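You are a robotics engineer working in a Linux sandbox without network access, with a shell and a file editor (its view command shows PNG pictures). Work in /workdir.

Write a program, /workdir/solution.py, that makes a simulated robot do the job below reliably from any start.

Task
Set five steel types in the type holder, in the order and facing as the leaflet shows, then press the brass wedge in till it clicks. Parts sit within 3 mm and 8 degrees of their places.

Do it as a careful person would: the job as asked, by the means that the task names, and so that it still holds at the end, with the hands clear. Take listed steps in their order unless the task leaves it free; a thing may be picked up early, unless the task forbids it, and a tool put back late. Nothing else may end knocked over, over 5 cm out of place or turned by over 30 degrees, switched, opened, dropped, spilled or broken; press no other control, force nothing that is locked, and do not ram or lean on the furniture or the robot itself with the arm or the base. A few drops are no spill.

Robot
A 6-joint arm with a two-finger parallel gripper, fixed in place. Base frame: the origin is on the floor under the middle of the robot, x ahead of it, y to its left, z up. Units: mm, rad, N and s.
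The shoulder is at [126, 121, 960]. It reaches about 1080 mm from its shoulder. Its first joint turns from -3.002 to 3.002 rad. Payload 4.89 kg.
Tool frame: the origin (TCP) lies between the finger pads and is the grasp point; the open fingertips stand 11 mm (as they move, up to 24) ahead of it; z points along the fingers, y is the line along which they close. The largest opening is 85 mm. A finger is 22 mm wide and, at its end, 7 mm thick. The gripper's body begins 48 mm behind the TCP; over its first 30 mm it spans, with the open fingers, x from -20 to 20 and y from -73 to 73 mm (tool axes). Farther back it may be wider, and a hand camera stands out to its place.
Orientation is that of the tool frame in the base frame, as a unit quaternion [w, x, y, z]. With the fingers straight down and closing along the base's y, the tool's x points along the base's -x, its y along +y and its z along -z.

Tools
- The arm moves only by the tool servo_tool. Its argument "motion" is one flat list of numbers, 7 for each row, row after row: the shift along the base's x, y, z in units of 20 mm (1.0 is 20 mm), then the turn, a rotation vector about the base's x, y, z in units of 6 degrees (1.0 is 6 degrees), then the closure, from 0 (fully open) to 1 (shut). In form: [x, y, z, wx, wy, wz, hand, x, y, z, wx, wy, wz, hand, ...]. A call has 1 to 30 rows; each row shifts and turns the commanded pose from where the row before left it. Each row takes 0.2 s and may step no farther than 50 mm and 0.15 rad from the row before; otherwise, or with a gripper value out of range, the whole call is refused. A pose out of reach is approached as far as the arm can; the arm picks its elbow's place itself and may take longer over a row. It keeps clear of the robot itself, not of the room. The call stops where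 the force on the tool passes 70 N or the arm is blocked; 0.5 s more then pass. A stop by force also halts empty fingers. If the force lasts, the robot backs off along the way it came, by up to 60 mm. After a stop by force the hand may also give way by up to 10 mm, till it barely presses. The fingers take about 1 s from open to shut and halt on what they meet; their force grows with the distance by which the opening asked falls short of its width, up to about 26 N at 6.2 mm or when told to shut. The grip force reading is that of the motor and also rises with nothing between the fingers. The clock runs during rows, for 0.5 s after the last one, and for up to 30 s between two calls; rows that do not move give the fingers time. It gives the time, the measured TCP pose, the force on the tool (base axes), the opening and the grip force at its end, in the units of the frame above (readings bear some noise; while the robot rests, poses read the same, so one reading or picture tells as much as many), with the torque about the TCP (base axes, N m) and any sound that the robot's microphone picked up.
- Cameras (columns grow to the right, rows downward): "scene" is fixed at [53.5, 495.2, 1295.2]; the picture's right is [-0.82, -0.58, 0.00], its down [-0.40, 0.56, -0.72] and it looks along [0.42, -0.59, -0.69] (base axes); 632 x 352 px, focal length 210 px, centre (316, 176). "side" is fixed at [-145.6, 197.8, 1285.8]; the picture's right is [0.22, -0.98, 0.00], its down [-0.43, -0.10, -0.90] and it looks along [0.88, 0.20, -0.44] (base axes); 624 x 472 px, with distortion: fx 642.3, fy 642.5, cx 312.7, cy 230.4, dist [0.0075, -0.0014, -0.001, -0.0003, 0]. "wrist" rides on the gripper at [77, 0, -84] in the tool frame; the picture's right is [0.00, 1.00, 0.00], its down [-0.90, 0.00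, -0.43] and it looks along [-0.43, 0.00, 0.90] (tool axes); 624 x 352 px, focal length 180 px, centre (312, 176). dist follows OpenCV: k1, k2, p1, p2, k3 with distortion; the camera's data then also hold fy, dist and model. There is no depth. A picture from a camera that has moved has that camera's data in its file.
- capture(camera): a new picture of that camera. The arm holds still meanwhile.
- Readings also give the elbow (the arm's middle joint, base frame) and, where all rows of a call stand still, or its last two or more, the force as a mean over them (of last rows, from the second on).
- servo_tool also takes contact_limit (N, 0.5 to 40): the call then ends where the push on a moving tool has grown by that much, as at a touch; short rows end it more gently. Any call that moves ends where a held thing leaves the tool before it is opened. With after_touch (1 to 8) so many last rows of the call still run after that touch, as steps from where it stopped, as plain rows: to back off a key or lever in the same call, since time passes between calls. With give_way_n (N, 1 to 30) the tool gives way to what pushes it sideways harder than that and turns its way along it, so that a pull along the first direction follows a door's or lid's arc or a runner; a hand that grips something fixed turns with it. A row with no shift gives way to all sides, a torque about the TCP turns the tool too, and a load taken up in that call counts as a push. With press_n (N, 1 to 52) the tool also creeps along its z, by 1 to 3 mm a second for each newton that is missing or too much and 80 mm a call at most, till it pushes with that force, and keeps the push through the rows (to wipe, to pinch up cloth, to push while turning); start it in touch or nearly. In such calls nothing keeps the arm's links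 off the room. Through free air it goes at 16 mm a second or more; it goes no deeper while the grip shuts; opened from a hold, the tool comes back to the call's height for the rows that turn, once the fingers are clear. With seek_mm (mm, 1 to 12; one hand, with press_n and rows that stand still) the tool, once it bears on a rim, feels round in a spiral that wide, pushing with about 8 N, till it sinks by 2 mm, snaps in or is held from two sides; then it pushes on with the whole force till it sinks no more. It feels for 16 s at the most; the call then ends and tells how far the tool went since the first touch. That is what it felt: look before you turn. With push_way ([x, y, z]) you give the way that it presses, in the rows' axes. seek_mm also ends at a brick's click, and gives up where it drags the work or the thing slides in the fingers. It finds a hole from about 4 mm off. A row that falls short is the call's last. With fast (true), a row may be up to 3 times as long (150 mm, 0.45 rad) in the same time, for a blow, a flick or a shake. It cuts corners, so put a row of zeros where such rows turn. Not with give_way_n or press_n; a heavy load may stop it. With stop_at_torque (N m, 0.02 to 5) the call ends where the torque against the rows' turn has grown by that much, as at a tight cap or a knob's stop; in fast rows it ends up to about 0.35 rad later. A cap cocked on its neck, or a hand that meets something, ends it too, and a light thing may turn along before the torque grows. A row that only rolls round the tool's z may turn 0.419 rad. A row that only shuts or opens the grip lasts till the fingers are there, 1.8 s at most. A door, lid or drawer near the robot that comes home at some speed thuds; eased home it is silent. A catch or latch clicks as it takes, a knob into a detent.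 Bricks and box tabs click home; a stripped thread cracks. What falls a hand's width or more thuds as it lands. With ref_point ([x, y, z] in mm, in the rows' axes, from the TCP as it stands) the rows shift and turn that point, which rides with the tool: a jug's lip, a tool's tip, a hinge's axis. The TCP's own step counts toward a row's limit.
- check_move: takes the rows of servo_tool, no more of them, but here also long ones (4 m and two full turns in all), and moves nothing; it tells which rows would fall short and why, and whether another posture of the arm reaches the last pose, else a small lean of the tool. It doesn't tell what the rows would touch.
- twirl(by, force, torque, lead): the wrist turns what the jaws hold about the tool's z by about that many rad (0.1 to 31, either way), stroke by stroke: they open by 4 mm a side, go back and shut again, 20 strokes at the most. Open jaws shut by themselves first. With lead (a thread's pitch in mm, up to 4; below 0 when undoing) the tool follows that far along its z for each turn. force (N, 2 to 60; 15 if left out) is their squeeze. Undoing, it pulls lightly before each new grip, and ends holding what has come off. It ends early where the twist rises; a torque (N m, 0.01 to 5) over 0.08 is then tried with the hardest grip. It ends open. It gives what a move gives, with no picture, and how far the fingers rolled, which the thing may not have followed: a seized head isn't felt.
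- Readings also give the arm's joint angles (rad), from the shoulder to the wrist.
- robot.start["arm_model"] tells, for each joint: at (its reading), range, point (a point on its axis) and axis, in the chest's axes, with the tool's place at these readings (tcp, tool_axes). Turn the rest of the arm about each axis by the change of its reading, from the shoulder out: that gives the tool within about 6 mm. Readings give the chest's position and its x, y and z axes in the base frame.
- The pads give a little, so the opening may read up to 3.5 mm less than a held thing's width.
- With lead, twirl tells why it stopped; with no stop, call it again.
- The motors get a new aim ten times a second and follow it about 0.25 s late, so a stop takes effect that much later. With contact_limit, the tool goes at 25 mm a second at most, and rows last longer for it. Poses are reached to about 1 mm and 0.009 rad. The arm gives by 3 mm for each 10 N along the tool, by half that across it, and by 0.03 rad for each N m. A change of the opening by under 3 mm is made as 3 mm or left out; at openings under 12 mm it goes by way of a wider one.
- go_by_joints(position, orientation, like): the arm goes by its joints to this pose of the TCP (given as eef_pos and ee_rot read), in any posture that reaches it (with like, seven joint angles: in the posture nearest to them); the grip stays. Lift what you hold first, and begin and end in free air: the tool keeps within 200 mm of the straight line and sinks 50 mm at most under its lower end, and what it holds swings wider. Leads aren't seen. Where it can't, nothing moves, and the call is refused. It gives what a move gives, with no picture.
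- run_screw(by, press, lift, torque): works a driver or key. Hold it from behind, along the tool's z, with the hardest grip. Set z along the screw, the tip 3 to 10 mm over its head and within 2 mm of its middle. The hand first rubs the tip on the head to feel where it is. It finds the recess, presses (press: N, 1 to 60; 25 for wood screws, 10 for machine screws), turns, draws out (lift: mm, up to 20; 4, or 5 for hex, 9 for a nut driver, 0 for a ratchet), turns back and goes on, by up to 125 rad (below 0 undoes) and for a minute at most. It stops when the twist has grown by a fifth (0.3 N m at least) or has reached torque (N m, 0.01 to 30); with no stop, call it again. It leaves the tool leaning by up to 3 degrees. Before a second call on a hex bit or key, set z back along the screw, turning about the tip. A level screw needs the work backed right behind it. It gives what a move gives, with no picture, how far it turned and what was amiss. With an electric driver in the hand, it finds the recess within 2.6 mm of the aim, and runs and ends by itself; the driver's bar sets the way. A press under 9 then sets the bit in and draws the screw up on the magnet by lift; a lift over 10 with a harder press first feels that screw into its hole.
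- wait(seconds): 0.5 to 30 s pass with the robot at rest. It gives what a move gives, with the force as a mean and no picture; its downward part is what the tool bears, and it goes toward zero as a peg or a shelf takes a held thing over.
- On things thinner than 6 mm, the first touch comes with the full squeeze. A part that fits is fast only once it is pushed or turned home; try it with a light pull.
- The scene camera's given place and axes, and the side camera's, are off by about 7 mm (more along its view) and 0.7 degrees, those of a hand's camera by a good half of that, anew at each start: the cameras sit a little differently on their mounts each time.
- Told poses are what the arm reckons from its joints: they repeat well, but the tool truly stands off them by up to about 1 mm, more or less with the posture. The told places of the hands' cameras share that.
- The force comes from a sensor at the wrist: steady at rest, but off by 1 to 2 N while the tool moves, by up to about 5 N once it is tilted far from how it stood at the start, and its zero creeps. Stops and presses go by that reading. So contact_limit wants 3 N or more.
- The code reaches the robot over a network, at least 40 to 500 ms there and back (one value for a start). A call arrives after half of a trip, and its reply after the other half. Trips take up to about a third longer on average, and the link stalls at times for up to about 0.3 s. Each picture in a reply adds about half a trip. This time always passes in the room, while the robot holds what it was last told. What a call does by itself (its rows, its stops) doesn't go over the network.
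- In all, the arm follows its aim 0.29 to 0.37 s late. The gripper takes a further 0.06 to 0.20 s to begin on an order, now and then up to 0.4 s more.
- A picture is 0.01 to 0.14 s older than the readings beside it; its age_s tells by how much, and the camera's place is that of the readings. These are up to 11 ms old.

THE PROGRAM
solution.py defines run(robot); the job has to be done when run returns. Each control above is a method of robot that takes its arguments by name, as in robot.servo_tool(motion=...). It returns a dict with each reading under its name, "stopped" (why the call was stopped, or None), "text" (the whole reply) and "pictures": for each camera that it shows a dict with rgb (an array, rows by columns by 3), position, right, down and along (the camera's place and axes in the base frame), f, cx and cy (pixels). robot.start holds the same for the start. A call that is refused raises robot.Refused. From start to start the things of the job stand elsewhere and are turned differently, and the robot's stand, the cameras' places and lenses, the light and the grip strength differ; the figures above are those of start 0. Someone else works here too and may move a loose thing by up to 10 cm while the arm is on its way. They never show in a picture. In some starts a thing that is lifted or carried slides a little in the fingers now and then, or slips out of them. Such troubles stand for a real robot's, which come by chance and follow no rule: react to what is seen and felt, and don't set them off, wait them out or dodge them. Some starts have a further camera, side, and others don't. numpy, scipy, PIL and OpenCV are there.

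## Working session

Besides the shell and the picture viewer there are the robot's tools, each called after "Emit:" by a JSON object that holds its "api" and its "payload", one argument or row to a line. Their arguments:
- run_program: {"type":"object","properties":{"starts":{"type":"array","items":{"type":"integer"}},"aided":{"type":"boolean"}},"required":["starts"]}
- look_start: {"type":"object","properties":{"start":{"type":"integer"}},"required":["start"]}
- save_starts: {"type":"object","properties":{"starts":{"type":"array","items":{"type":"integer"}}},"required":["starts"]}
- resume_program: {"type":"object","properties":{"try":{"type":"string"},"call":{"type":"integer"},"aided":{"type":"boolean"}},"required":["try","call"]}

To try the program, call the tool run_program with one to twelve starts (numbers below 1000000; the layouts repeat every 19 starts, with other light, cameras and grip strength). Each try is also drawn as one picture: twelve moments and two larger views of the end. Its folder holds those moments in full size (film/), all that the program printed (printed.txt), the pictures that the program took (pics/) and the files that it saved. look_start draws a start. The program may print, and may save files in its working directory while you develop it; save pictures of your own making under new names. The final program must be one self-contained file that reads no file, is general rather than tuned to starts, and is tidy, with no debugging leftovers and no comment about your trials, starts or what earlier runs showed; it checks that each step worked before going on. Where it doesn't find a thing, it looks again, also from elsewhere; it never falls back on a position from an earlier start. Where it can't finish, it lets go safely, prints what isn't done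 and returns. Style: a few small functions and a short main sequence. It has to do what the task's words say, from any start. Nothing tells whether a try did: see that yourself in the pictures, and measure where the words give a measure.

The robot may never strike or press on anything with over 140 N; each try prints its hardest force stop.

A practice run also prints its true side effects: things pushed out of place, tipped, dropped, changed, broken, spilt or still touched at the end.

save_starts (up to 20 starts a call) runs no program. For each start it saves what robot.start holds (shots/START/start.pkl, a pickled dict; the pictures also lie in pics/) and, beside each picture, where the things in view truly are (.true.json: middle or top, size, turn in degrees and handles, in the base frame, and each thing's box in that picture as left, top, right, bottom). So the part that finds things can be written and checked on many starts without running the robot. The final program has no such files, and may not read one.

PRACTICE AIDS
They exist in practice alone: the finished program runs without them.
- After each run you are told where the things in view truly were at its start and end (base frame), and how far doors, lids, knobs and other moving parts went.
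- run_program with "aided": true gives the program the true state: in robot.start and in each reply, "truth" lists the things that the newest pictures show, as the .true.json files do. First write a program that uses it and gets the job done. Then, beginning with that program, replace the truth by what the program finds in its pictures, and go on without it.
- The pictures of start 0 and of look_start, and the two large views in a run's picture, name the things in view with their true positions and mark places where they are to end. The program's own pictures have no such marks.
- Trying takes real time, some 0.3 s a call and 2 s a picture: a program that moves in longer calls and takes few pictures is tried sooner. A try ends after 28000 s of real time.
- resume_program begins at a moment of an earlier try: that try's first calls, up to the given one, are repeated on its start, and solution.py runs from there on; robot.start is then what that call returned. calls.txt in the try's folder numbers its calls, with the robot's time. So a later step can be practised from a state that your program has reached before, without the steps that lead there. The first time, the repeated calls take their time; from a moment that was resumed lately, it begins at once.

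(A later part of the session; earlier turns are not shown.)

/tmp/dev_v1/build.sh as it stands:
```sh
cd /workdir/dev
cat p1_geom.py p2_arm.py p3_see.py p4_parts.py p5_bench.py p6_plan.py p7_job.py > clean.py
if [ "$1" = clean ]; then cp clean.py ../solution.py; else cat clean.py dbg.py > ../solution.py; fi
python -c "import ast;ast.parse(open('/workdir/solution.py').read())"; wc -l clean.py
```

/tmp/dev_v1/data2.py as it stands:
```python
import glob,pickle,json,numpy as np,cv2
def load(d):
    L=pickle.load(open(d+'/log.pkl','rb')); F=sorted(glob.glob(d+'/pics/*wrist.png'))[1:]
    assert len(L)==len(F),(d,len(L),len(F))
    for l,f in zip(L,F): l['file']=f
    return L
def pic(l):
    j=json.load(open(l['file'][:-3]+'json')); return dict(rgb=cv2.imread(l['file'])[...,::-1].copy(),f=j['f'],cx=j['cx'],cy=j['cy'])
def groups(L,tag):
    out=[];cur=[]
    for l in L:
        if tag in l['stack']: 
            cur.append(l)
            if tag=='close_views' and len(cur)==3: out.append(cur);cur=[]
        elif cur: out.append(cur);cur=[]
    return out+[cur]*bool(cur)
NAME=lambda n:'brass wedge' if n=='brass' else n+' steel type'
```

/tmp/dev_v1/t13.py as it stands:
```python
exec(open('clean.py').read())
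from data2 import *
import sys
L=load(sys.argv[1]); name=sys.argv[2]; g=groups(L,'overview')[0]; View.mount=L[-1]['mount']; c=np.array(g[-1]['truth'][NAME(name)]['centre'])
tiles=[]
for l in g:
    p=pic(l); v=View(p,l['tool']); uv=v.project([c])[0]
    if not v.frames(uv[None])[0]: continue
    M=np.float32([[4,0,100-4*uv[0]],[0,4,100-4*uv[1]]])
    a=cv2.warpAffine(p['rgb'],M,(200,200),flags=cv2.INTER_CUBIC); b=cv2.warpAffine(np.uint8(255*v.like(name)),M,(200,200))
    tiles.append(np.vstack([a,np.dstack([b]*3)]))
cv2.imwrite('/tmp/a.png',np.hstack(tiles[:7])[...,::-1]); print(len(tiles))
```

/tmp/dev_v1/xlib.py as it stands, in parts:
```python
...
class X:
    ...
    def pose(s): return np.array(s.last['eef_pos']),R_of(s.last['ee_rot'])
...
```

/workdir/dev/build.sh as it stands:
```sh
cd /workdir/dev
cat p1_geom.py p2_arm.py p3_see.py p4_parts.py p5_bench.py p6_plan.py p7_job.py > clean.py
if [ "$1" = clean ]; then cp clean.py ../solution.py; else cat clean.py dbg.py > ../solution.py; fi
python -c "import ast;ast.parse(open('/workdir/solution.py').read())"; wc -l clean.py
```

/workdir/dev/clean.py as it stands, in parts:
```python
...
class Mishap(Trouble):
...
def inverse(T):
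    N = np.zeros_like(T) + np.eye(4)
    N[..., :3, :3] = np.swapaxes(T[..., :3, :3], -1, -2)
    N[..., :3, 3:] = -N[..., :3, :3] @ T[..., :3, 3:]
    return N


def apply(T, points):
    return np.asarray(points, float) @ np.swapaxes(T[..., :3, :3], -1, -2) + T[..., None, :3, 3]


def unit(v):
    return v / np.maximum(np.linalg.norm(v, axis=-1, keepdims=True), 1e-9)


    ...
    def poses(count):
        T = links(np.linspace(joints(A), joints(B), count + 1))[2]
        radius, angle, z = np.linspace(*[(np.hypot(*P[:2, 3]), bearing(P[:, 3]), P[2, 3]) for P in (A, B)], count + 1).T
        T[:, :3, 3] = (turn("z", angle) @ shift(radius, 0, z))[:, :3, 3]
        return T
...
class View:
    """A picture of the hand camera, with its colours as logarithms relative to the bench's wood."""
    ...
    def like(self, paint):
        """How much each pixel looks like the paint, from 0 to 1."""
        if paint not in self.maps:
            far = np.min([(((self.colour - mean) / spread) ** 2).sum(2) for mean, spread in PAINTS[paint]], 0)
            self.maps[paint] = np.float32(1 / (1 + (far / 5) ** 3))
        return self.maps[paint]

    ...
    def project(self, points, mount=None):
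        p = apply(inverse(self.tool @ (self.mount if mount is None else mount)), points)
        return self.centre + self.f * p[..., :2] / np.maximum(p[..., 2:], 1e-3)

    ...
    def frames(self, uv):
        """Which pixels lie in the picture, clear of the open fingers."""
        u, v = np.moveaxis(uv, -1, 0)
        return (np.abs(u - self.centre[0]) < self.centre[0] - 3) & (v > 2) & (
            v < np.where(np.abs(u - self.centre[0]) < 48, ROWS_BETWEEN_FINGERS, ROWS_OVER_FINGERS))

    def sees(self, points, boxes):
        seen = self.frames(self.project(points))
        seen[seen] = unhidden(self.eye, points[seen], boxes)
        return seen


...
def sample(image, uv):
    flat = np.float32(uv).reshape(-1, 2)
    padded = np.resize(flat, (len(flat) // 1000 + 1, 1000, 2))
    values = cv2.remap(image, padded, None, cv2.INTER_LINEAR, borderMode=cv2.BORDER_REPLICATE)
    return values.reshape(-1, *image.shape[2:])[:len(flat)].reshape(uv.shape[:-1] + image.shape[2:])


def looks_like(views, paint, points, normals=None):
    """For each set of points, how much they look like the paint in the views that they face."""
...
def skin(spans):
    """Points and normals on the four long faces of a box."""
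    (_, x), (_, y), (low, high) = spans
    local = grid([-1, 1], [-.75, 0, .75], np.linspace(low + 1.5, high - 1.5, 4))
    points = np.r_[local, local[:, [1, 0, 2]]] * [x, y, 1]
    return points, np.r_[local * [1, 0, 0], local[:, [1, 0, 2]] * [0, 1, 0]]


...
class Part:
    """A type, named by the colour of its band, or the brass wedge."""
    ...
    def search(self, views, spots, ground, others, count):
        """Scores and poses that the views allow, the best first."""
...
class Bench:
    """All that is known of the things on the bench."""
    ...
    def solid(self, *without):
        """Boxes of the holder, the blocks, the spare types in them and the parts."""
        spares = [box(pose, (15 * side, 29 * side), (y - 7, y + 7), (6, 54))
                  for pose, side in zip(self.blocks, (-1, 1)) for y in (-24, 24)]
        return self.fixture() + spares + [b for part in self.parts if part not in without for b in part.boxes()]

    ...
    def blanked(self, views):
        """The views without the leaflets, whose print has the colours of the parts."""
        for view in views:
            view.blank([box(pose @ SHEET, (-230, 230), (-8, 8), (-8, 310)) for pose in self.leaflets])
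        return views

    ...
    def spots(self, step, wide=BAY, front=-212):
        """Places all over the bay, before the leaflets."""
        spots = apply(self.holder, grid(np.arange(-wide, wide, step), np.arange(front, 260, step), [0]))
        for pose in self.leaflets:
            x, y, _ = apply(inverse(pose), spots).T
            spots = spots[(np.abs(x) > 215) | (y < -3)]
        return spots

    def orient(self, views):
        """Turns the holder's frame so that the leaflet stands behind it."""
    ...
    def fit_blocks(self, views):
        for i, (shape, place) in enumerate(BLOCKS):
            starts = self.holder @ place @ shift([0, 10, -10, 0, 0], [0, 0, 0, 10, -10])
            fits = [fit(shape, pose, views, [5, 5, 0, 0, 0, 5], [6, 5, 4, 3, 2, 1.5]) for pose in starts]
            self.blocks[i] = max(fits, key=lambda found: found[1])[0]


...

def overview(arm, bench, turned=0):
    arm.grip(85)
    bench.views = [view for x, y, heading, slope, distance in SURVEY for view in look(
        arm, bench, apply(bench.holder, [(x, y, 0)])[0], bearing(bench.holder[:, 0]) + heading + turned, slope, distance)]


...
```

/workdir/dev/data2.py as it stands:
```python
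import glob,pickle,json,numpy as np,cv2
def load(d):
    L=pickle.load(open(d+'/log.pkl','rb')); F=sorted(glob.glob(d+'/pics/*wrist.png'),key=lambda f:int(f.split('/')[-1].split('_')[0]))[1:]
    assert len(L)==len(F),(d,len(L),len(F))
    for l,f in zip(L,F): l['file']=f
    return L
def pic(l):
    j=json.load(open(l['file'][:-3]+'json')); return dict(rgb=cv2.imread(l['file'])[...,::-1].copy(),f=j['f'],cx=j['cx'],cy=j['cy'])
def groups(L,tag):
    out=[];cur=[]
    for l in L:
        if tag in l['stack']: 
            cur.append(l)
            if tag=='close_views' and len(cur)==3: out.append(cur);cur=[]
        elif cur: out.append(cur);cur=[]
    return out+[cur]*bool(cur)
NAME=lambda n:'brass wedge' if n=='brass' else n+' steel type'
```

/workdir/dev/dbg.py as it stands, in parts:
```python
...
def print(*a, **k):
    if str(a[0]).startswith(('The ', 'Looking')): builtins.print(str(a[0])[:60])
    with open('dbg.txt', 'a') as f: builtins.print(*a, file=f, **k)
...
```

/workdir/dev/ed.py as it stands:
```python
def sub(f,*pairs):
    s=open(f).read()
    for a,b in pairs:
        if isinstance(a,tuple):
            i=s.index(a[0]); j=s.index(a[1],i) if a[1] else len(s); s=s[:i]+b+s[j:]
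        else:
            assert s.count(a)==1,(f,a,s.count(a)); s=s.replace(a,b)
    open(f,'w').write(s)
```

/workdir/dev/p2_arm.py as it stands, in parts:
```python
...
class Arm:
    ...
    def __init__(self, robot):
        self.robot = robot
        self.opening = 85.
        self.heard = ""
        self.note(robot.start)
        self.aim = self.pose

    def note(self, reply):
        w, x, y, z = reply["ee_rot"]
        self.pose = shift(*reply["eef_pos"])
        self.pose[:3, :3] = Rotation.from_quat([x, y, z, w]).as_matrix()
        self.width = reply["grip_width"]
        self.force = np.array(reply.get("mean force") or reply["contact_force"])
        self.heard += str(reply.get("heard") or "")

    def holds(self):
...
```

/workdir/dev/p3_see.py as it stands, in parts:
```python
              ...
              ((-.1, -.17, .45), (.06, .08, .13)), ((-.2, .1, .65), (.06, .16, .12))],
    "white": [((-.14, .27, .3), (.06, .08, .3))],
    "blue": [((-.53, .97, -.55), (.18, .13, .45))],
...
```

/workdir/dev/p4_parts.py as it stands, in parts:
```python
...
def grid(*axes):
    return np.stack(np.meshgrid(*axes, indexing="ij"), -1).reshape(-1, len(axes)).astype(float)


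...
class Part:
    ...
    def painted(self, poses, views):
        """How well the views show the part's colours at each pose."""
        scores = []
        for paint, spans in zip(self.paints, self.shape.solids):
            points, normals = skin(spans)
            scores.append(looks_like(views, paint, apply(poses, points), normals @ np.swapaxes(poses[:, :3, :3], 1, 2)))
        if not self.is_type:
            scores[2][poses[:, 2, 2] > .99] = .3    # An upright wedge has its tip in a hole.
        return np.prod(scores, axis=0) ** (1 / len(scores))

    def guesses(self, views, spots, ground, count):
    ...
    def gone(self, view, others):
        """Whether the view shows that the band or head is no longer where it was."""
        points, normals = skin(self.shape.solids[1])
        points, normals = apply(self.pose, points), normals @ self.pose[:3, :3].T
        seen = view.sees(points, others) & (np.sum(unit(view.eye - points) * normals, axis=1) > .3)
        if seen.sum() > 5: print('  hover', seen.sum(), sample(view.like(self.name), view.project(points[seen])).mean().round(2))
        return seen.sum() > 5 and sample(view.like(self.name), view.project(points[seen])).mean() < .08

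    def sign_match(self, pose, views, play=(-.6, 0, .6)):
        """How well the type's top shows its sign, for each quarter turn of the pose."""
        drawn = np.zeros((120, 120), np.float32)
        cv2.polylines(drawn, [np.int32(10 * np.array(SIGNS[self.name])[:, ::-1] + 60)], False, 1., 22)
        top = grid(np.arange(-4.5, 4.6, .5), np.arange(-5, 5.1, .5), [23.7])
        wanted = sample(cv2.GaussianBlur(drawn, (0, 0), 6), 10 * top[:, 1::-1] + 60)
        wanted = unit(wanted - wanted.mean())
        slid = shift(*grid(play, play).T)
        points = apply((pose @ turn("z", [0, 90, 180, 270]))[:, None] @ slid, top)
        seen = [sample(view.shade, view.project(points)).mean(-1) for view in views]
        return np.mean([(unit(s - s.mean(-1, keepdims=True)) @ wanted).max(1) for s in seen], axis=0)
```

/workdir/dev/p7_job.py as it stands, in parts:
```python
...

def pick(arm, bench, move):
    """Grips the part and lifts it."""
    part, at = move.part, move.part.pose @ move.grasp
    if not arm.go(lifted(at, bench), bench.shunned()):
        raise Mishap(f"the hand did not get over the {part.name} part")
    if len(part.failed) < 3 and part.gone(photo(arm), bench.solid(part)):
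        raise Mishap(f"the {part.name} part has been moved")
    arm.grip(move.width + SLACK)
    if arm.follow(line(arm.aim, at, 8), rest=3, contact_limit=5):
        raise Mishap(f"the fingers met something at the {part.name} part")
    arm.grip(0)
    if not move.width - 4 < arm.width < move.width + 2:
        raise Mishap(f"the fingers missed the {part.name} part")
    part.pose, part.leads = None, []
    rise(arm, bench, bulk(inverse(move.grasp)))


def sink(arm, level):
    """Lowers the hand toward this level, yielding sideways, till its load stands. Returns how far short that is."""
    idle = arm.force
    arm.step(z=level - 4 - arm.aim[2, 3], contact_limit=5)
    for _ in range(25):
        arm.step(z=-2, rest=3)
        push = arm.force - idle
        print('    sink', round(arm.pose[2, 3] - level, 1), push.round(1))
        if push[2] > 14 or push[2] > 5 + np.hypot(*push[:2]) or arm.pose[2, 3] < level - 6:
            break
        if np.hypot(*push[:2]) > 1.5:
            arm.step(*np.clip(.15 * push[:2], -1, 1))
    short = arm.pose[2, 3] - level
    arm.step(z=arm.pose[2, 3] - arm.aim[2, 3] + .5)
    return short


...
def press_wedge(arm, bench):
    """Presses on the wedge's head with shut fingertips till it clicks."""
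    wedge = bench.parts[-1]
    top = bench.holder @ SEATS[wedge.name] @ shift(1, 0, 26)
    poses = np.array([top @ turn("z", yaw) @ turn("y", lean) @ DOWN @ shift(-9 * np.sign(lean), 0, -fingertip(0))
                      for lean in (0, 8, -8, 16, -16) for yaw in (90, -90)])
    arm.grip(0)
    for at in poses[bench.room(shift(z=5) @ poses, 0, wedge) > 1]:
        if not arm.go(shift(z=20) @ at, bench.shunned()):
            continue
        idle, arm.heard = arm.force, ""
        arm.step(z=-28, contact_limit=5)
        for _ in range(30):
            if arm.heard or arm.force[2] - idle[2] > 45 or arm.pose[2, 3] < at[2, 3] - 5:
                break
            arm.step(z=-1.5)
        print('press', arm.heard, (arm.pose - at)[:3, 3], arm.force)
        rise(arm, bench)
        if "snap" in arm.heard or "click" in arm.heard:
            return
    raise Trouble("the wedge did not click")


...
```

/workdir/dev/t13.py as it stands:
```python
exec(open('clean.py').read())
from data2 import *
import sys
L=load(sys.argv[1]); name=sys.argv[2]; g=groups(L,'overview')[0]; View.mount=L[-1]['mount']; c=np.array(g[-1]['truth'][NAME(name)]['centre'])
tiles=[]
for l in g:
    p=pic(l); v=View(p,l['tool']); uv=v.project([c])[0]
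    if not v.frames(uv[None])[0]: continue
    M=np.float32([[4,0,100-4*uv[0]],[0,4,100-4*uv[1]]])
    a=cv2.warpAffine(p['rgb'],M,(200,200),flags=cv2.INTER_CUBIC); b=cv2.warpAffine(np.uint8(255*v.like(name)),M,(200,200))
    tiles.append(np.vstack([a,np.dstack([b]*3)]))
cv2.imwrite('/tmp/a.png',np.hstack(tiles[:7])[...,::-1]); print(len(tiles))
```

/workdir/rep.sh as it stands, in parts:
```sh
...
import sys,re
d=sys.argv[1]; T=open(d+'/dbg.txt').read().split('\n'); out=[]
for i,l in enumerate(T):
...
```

View /tmp/a.png

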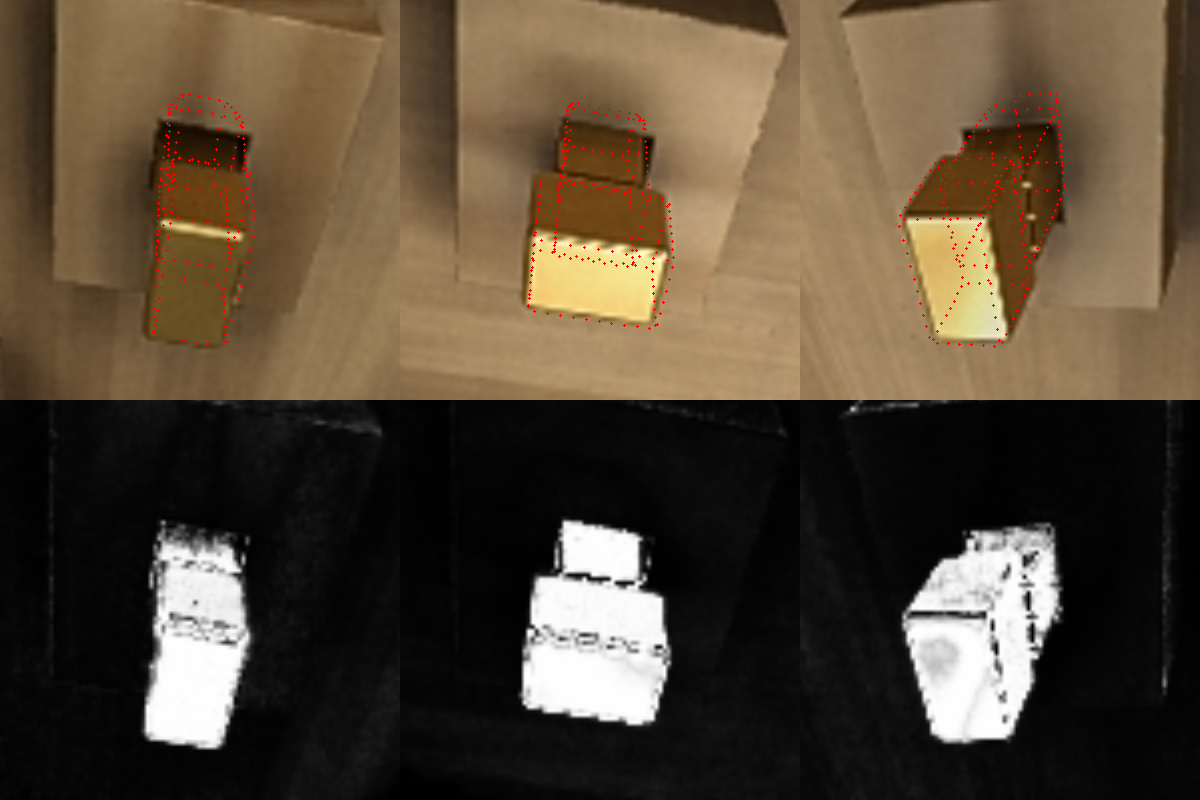

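```bash
cd /workdir/dev; python - <<'E'
from ed import sub
sub('p4_parts.py',('''        if not self.is_type:
            scores[2][poses[:, 2, 2] > .99] = .3    # An upright wedge has its tip in a hole.
        return np.prod(scores, axis=0) ** (1 / len(scores))
''','''        score = np.prod(scores, axis=0) ** (1 / len(scores))
        if self.is_type:
            return score
        # An upright wedge stands in a hole and shows little but its head.
        top = looks_like(views, self.name, apply(poses, grid([-5, 0, 5], [-9, 0, 9], [26])))
        return np.where(poses[:, 2, 2] > .99, top * np.sqrt(scores[1]), score)
'''))
E
sh build.sh; python t21.py ../runs/016_start3 ../runs/016_start26 ../runs/014_start7 ../runs/013_start8 ../runs/013_start1[2-8] ../runs/012* 2>/dev/null
```

```text
1193 clean.py
016_start3 122 tilt 82 z 10.0 0.24(e0.6 84 1) 0.16(e2.6 90 0) 0.08(e2.6 90 0) 0.08(e1.7 82 1)
016_start3 140 tilt 82 z 10.0 0.25(e0.8 82 1) 0.16(e2.5 90 0) 0.09(e3.2 90 0) 0.08(e2.2 82 1)
016_start3 159 tilt 82 z 10.0 0.28(e1.0 82 1) 0.17(e3.2 90 0) 0.14(e4.4 86 1) 0.09(e5.0 90 0)
016_start3 178 tilt 82 z 10.0 0.30(e0.5 82 1) 0.14(e4.2 90 0) 0.11(e2.5 81 1) 0.09(e3.8 90 0)
016_start3 182 tilt 0 z 32.0 0.26(e2.4 0 0) 0.26(e2.4 0 0) 0.23(e1.8 0 0) 0.09(e9.3 0 0)
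    hole 0 0.05 [-3.3  1.7  0.8] [0.4]
    hole 90 0.26 [ 1.4 -1.8  0.8] [0.6]
016_start3 199 tilt 0 z 32.0 0.22(e1.1 0 0) 0.22(e1.1 0 0) 0.22(e1.0 nan 0) 0.14(e1.3 0 0)
    hole 0 0.09 [ 1.1 -4.3  0.8] [0.4]
    hole 90 0.22 [ 0.3 -0.6  0.8] [0.5]
016_start3 218 tilt 0 z 32.0 0.22(e1.3 0 0) 0.21(e1.3 nan 0) 0.21(e1.3 0 0) 0.09(e6.4 0 0)
    hole 0 0.07 [ 1.3 -5.1  0.8] [0.4]
    hole 90 0.22 [ 0.5 -0.9  0.8] [0.6]
016_start3 237 tilt 0 z 32.0 0.21(e1.5 0 0) 0.07(e2.3 0 0) 0.07(e1.9 nan 0) 0.06(e10.3 0 0)
    hole 0 0.05 [ 1.  -3.1  0.8] [0.3]
    hole 90 0.21 [ 0.7 -1.1  0.8] [0.6]
016_start3 255 tilt 90 z 7.0 0.43(e0.8 90 0) 0.43(e0.8 90 0) 0.17(e2.0 84 1) 0.16(e2.1 83 1)
016_start3 272 tilt 90 z 7.0 0.42(e1.2 90 0) 0.17(e2.9 84 1) 0.12(e1.3 90 0) 0.11(e1.4 85 1)
016_start26 164 tilt 90 z 7.0 0.38(e0.8 90 0) 0.15(e1.8 81 1) 0.13(e1.8 83 1) 0.11(e1.1 90 0)
016_start26 169 tilt 90 z 7.0 0.45(e0.6 90 0) 0.17(e2.3 79 1) 0.13(e1.6 90 0) 0.12(e1.9 88 1)
016_start26 187 tilt 90 z 7.0 0.45(e0.6 90 0) 0.17(e2.9 79 1) 0.14(e1.8 85 1) 0.11(e1.6 90 0)
016_start26 205 tilt 90 z 7.0 0.43(e0.8 90 0) 0.20(e1.7 82 1) 0.16(e0.9 86 1) 0.13(e1.2 90 0)
014_start7 158 tilt 90 z 7.0 0.31(e1.1 90 0) 0.31(e1.1 90 0) 0.14(e2.5 83 1) 0.14(e2.6 83 1)
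014_start7 176 tilt 90 z 7.0 0.30(e0.2 90 0) 0.30(e0.2 90 0) 0.14(e1.3 83 1) 0.13(e1.7 83 1)
014_start7 181 tilt 90 z 7.0 0.38(e0.5 90 0) 0.15(e0.9 81 1) 0.10(e1.0 90 0) 0.09(e3.4 83 1)
013_start8 49 tilt 90 z 7.0 0.38(e1.6 90 0) 0.17(e1.5 90 1) 0.11(e1.6 90 0) 0.07(e3.3 81 1)
013_start12 45 tilt 90 z 7.0 0.42(e0.6 90 0) 0.18(e1.3 88 1) 0.11(e0.8 90 0) 0.08(e1.5 81 1)
013_start12 50 tilt 90 z 7.0 0.41(e0.8 90 0) 0.18(e1.7 85 1) 0.11(e2.9 90 0) 0.11(e0.7 84 1)
```

```bash
cd /workdir/dev; cat > t23.py <<'E'
exec(open('clean.py').read())
from data2 import *
import re
T=[]
for d in sorted(glob.glob('../runs/01[46]_start*')):
    L=[l for l in load(d) if l['stack'][-1]=='pick']; H=[float(x) for x in re.findall(r'hover \d+ (\S+)',open(d+'/dbg.txt').read())]
    for l in L:
        n=l['held']; t=l['truth'].get(n); name=n.split()[0]
        if not t: continue
        View.mount=l['mount']; v=View(pic(l),l['tool']); p=Part(name); p.pose=l['tool']@inverse(l['grasp']); p.pose[:3,3]=t['centre']
        pts,nr=skin(p.shape.solids[1]); pts=apply(p.pose,pts); nr=nr@p.pose[:3,:3].T
        seen=v.frames(v.project(pts))&(np.sum(unit(v.eye-pts)*nr,1)>.3)
        if seen.sum()<=5: continue
        s=sample(v.like(name),v.project(pts[seen])).mean()
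        if s<.3:
            uv=v.project([t['centre']])[0]; M=np.float32([[3,0,90-3*uv[0]],[0,3,90-3*uv[1]]])
            a=cv2.warpAffine(pic(l)['rgb'],M,(180,180),flags=cv2.INTER_CUBIC); cv2.putText(a,f'{name} {s:.2f}',(2,14),0,.5,(255,255,255),1); T.append(a)
            print(d[8:],l['n'],name,round(s,2),np.median(sample(v.colour,v.project(pts[seen])),0).round(2))
T=T[:21]
while len(T)%7: T.append(T[0]*0)
cv2.imwrite('/tmp/a.png',np.vstack([np.hstack(T[i:i+7]) for i in range(0,len(T),7)])[...,::-1])
E
python t23.py
```

```text
016_start18 44 blue 0.11 [-0.23  0.54 -1.12]
016_start23 70 blue 0.07 [-0.16  0.49 -1.1 ]
016_start3 88 yellow 0.03 [-0.07 -0.4   0.28]
```

View /tmp/a.png

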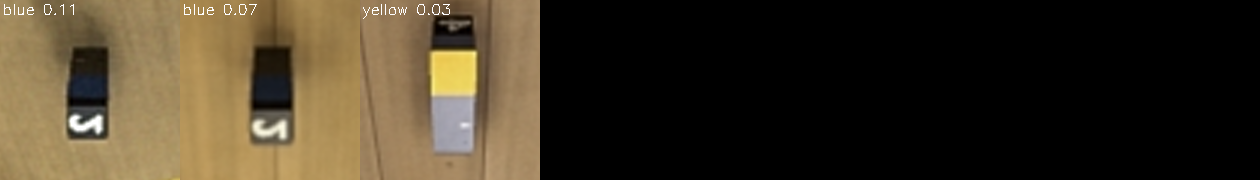

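```bash
cd /workdir/dev; python - <<'E'
from ed import sub
sub('p4_parts.py',(('''        """Whether the view shows that the band''','''    def sign_match'''),'''        """Whether the view shows bare wood where the band or head was."""
        points, normals = skin(self.shape.solids[1])
        points, normals = apply(self.pose, points), normals @ self.pose[:3, :3].T
        seen = view.sees(points, others) & (np.sum(unit(view.eye - points) * normals, axis=1) > .3)
        return seen.sum() > 5 and sample(view.like("wood") - view.like(self.name), view.project(points[seen])).mean() > .4

'''))
E
sh build.sh; grep -n -B6 -A6 "missed the white" ../runs/016_start26/dbg.txt | cut -c1-170; grep -n -B3 -A3 "missed the brass" ../runs/016_start3/dbg.txt | cut -c1-170; sed -n 1,14p ../runs/016_start23/dbg.txt | cut -c1-150
```

```text
1192 clean.py
1-holder [623.7 447.9 740.6] 0.1 pics 6 t 24.2
2-  found white e1.3 blue e0.9 green e0.9 yellow e1.2 red e0.9 brass e0.9
3-survey 12 [629.8 452.7 740.9] -0.2 mount [ 0.1  3.1  3.6 -0.5  0.   0.3] cpu 17
4-  inspect True white e1.4 score 0.39  [ 6.3 65.1  7. ] pic 21
5-  plan white seat=False cost -2.6 w14 tilt 0/0 tip [ 4.  0. -6.] goal [-175. -105.    7.] cpu 1
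6-  hover 12 0.81
7:Looking again: the fingers missed the white part.
8-  found white e1.1 blue e0.9 green e1.0 yellow e1.3 red e0.9 brass e0.9
9-  inspect True white e1.3 score 0.34  [-84.3 100.    7. ] pic 37
10-  plan white seat=False cost -2.1 w14 tilt 0/0 tip [ 4.  0. 12.] goal [-175. -105.    7.] cpu 2
11-  hover 12 0.56
12-    sink 0.0 [-1.2 -1.3  6. ]
13-    sink 0.0 [-2.3 -1.9 11.2]
65-  inspect True brass e2.7 score 0.20  [ 22.3 -53.9  10.7] pic 122
66-  plan brass seat=False cost -0.5 w52 tilt 0/0 tip [-2.8 -7.7  0. ] goal [-165.  -105.    10.7] cpu 1
67-  hover 24 0.81
68:Looking again: the fingers missed the brass part.
69-  found brass e1.5
70-  inspect True brass e2.1 score 0.19  [ 21.2 -54.6  10.7] pic 140
71-  plan brass seat=False cost -0.5 w52 tilt 0/0 tip [-2.8 -7.7  0. ] goal [-165.  -105.    10.7] cpu 1
holder [679.3 402.1 740. ] 0.6 pics 5 t 19.4
  found white e105.3 blue e1.3 green e1.2 yellow e1.1 red e1.2 brass e1.2
survey 12 [680.2 402.6 741.1] 0.1 mount [ 0.2 -0.1  1.3 -0.  -0.1  0. ] cpu 18
  inspect True blue e1.3 score 0.24 yaw err 1 [39.4 33.9 32. ] pic 20
  plan blue seat=False cost -2.1 w14 tilt 0/0 tip [  0. -12. -15.] goal [-115. -115.   24.] cpu 1
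  hover 12 0.34
    sink 0.1 [-1.2 -0.7  5.5]
    sink 0.0 [-2.4 -1.2 10.3]
  in hand err [-0.4 -0.2 -0.8] tilt 0 yaw 0.0 w 14.1 pic 22
  inspect False white e105.3 score 0.04  [-32.5  -0.6  49. ] pic 25
  inspect False white e21.9 score 0.10 yaw err -74 [-97.4  56.3  24. ] pic 28
  inspect False white e167.7 score 0.06 yaw err -179 [48.7 -0.9 44. ] pic 31
  inspect False white e135.0 score 0.08 yaw err -173 [  1.4 -13.1  44. ] pic 34
  inspect False white e118.0 score 0.05 yaw err -176 [-1.7 13.9 44. ] pic 37
```

```bash
cd /workdir/dev; cat > t14.py <<'E'
exec(open('clean.py').read())
from data2 import *
import sys,time,os
names=os.environ.get('N','').split()
for d in sys.argv[1:]:
    L=load(d); G=groups(L,'overview')
    if not G: continue
    View.mount=L[-1]['mount']; b=Bench(L[-1]['holder']); t0=time.time()
    for gi,g in enumerate(G[:int(os.environ.get('G',1))]):
        V=[View(pic(l),l['tool']) for l in g]
        if gi==0: b.orient(V); b.fit_blocks(V)
        b.blanked(V); out=d[8:]+':'
        for p in b.parts: p.pose=None
        for p in b.parts:
            if names and p.name not in names or NAME(p.name) not in g[-1]['truth']: continue
            c=np.array(g[-1]['truth'][NAME(p.name)]['centre'])
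            if abs(c[2]-785)<3 and np.linalg.norm(c[:2]-b.holder[:2,3])<40: continue
            F=p.search(V,b.spots(4),b.ground,b.solid(p),5); p.pose=F[0][1]
            T=[s for s,P in F if P is not None and np.linalg.norm(P[:3,3]-c)<4]; N=[s for s,P in F if P is not None and np.linalg.norm(P[:3,3]-c)>25]
            out+=f" {p.name[:2]} {max(T,default=0):.2f}/{max(N,default=0):.2f}"+'!'*int(max(T,default=0)<F[0][0])
        print(out.replace('0.','.'),round(time.time()-t0),flush=True)
E
N=white python t14.py ../runs/016_start{23,4,20,26,18,3} ../runs/012_start{4,0,9} ; N=brass G=20 python t14.py ../runs/016_start3; python t13.py ../runs/016_start23 white
```

```text
016_start23: wh .00/.12! 7
016_start4: wh .27/.07 7
016_start20: wh .36/.12 6
016_start26: wh .38/.10 6
016_start18: wh .40/.11 6
016_start3: wh .42/.14 6
012_start4: wh .27/.07 6
012_start0: wh .29/.11 6
012_start9: wh .39/.13 6
016_start3: br .30/.02 9
016_start3: br .31/.01 15
016_start3: br .29/.02 21
016_start3: br .30/.02 27
016_start3: br .26/.02 33
016_start3: br .35/.01 39
016_start3: br .35/.02 44
016_start3: br .28/.07 50
016_start3: br .26/.07 56
016_start3: br .26/.07 61
016_start3: br .39/.02 67
016_start3: br .44/.03 72
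8
```

View /tmp/a.png

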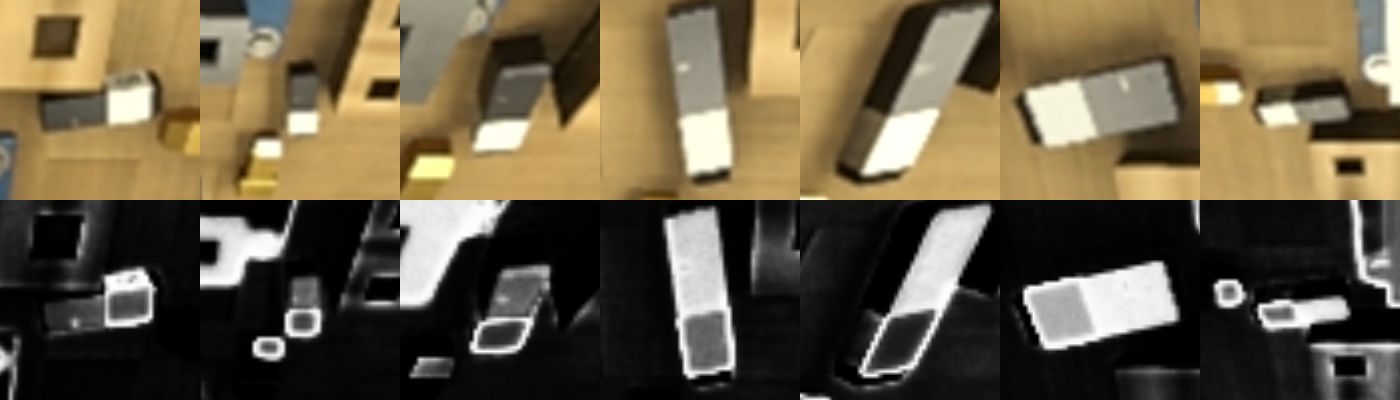

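```bash
cd /workdir/dev; cat > t24.py <<'E'
exec(open('clean.py').read())
from data2 import *
np.set_printoptions(precision=2,suppress=True)
for d in sorted(glob.glob('../runs/01[2346]_start*')):
    L=load(d); G=groups(L,'overview')
    if not G: continue
    View.mount=L[-1]['mount']; C=[]; W=[]
    for l in G[0]:
        p=pic(l); v=View(p,l['tool']); m=(p['rgb'][...,:2].min(2)>240)&(p['rgb'][...,2]>215)
        if m.sum()>30: C.append(np.median(v.colour[m],0)); W.append(np.median(v.like('white')[m]))
    if C: print(d[8:],np.median(C,0),np.min(C,0),np.max(C,0),np.min(W).round(2))
E
python t24.py
```

```text
012_start0 [-0.15  0.29  0.6 ] [-0.16  0.25  0.5 ] [-0.14  0.3   0.69] 0.95
012_start1 [-0.21  0.34  0.71] [-0.24  0.28  0.58] [-0.18  0.37  0.85] 0.28
012_start11 [-0.18  0.36  0.79] [-0.19  0.36  0.75] [-0.17  0.37  0.83] 0.47
012_start2 [-0.16  0.3   0.69] [-0.17  0.27  0.58] [-0.14  0.36  0.85] 0.53
012_start3 [-0.18  0.29  0.67] [-0.2   0.28  0.6 ] [-0.17  0.34  0.76] 0.65
012_start4 [-0.21  0.33  0.82] [-0.24  0.27  0.68] [-0.18  0.36  0.97] 0.21
012_start6 [-0.19  0.31  0.66] [-0.21  0.26  0.55] [-0.17  0.35  0.87] 0.46
012_start7 [-0.15  0.26  0.69] [-0.16  0.23  0.57] [-0.13  0.28  0.77] 0.87
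012_start9 [-0.18  0.34  0.81] [-0.18  0.33  0.78] [-0.17  0.34  0.85] 0.56
013_start14 [-0.19  0.31  0.65] [-0.22  0.28  0.48] [-0.18  0.37  0.81] 0.38
013_start16 [-0.23  0.37  0.86] [-0.26  0.32  0.76] [-0.2   0.4   0.98] 0.11
013_start17 [-0.22  0.37  0.7 ] [-0.24  0.3   0.62] [-0.18  0.39  0.89] 0.18
013_start18 [-0.16  0.37  0.78] [-0.17  0.28  0.61] [-0.14  0.39  0.88] 0.39
013_start8 [-0.18  0.28  0.76] [-0.19  0.27  0.57] [-0.14  0.3   0.86] 0.64
014_start1 [-0.2   0.34  0.73] [-0.23  0.27  0.58] [-0.18  0.37  0.85] 0.28
014_start13 [-0.2   0.34  0.82] [-0.22  0.28  0.67] [-0.16  0.38  0.9 ] 0.24
014_start7 [-0.15  0.27  0.7 ] [-0.17  0.23  0.56] [-0.14  0.29  0.78] 0.86
016_start18 [-0.16  0.34  0.76] [-0.16  0.28  0.65] [-0.14  0.4   0.87] 0.32
016_start23 [-0.2   0.4   0.69] [-0.22  0.38  0.63] [-0.19  0.43  0.89] 0.14
016_start26 [-0.17  0.33  0.68] [-0.19  0.3   0.58] [-0.16  0.39  0.82] 0.41
016_start3 [-0.18  0.31  0.68] [-0.19  0.27  0.6 ] [-0.17  0.34  0.78] 0.69
016_start4 [-0.2   0.32  0.88] [-0.25  0.27  0.67] [-0.19  0.35  0.97] 0.19
```

```bash
cd /workdir/dev; python - <<'E'
from ed import sub
sub('p3_see.py',('''    "white": [((-.14, .27, .3), (.06, .08, .3))],''','''    "white": [((-.14, .27, .3), (.06, .08, .3)), ((-.2, .37, .72), (.05, .07, .2))],'''))
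E
sh build.sh; (N=white python t14.py ../runs/016_start{23,4,20,26,18,3} ../runs/014* > /tmp/o1 &  N=white python t14.py ../runs/012* ../runs/013_start{8,14,16,17} >/tmp/o2; wait); cat /tmp/o1 /tmp/o2
```

```text
1192 clean.py
016_start23: wh .32/.09 7
016_start4: wh .31/.08 6
016_start20: wh .36/.13 6
016_start26: wh .43/.10 6
016_start18: wh .40/.12 6
016_start3: wh .42/.14 6
014_start1: wh .44/.12 6
014_start12: wh .40/.12 6
014_start13: wh .37/.13 6
014_start7: wh .37/.10 6
012_start0: wh .29/.11 6
012_start1: wh .44/.12 6
012_start11: wh .43/.12 6
012_start2: wh .38/.14 7
012_start3: wh .39/.13 6
012_start4: wh .31/.08 6
012_start6: wh .44/.15 6
012_start7: wh .37/.10 6
012_start9: wh .39/.14 6
013_start8: wh .38/.11 6
013_start14: wh .23/.12 6
013_start16: wh .43/.10 6
013_start17: wh .33/.15 6
```

```bash
cd /workdir/dev; python - <<'E'
from ed import sub
sub('p7_job.py',('''        idle, arm.heard = arm.force, ""
''','''        idle = arm.force
'''),
('''            if arm.heard or arm.force''','''            if arm.clicked or arm.force'''),
('''        print('press', arm.heard, (arm.pose''','''        print('press', arm.clicked, (arm.pose'''),
('''        if "snap" in arm.heard or "click" in arm.heard:
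''','''        if arm.clicked:
'''),
('''    pick(arm, bench, move)
    if not put''','''    pick(arm, bench, move)
    arm.clicked = False
    if not put'''))
sub('p2_arm.py',('''        self.heard = ""
''','''        self.clicked = False
'''),('''        self.heard += str(reply.get("heard") or "")
''','''        self.clicked |= any(sound in str(reply.get("heard")) for sound in ("snap", "click"))
'''))
E
sh build.sh; grep -h "heard" ../runs/01*/dbg.txt | sed 's/REPLY [0-9.]*//' | sort | uniq -c
```

```text
1193 clean.py
     16     {'heard': 'snap'}
      5    None {'heard': 'snap'}
```

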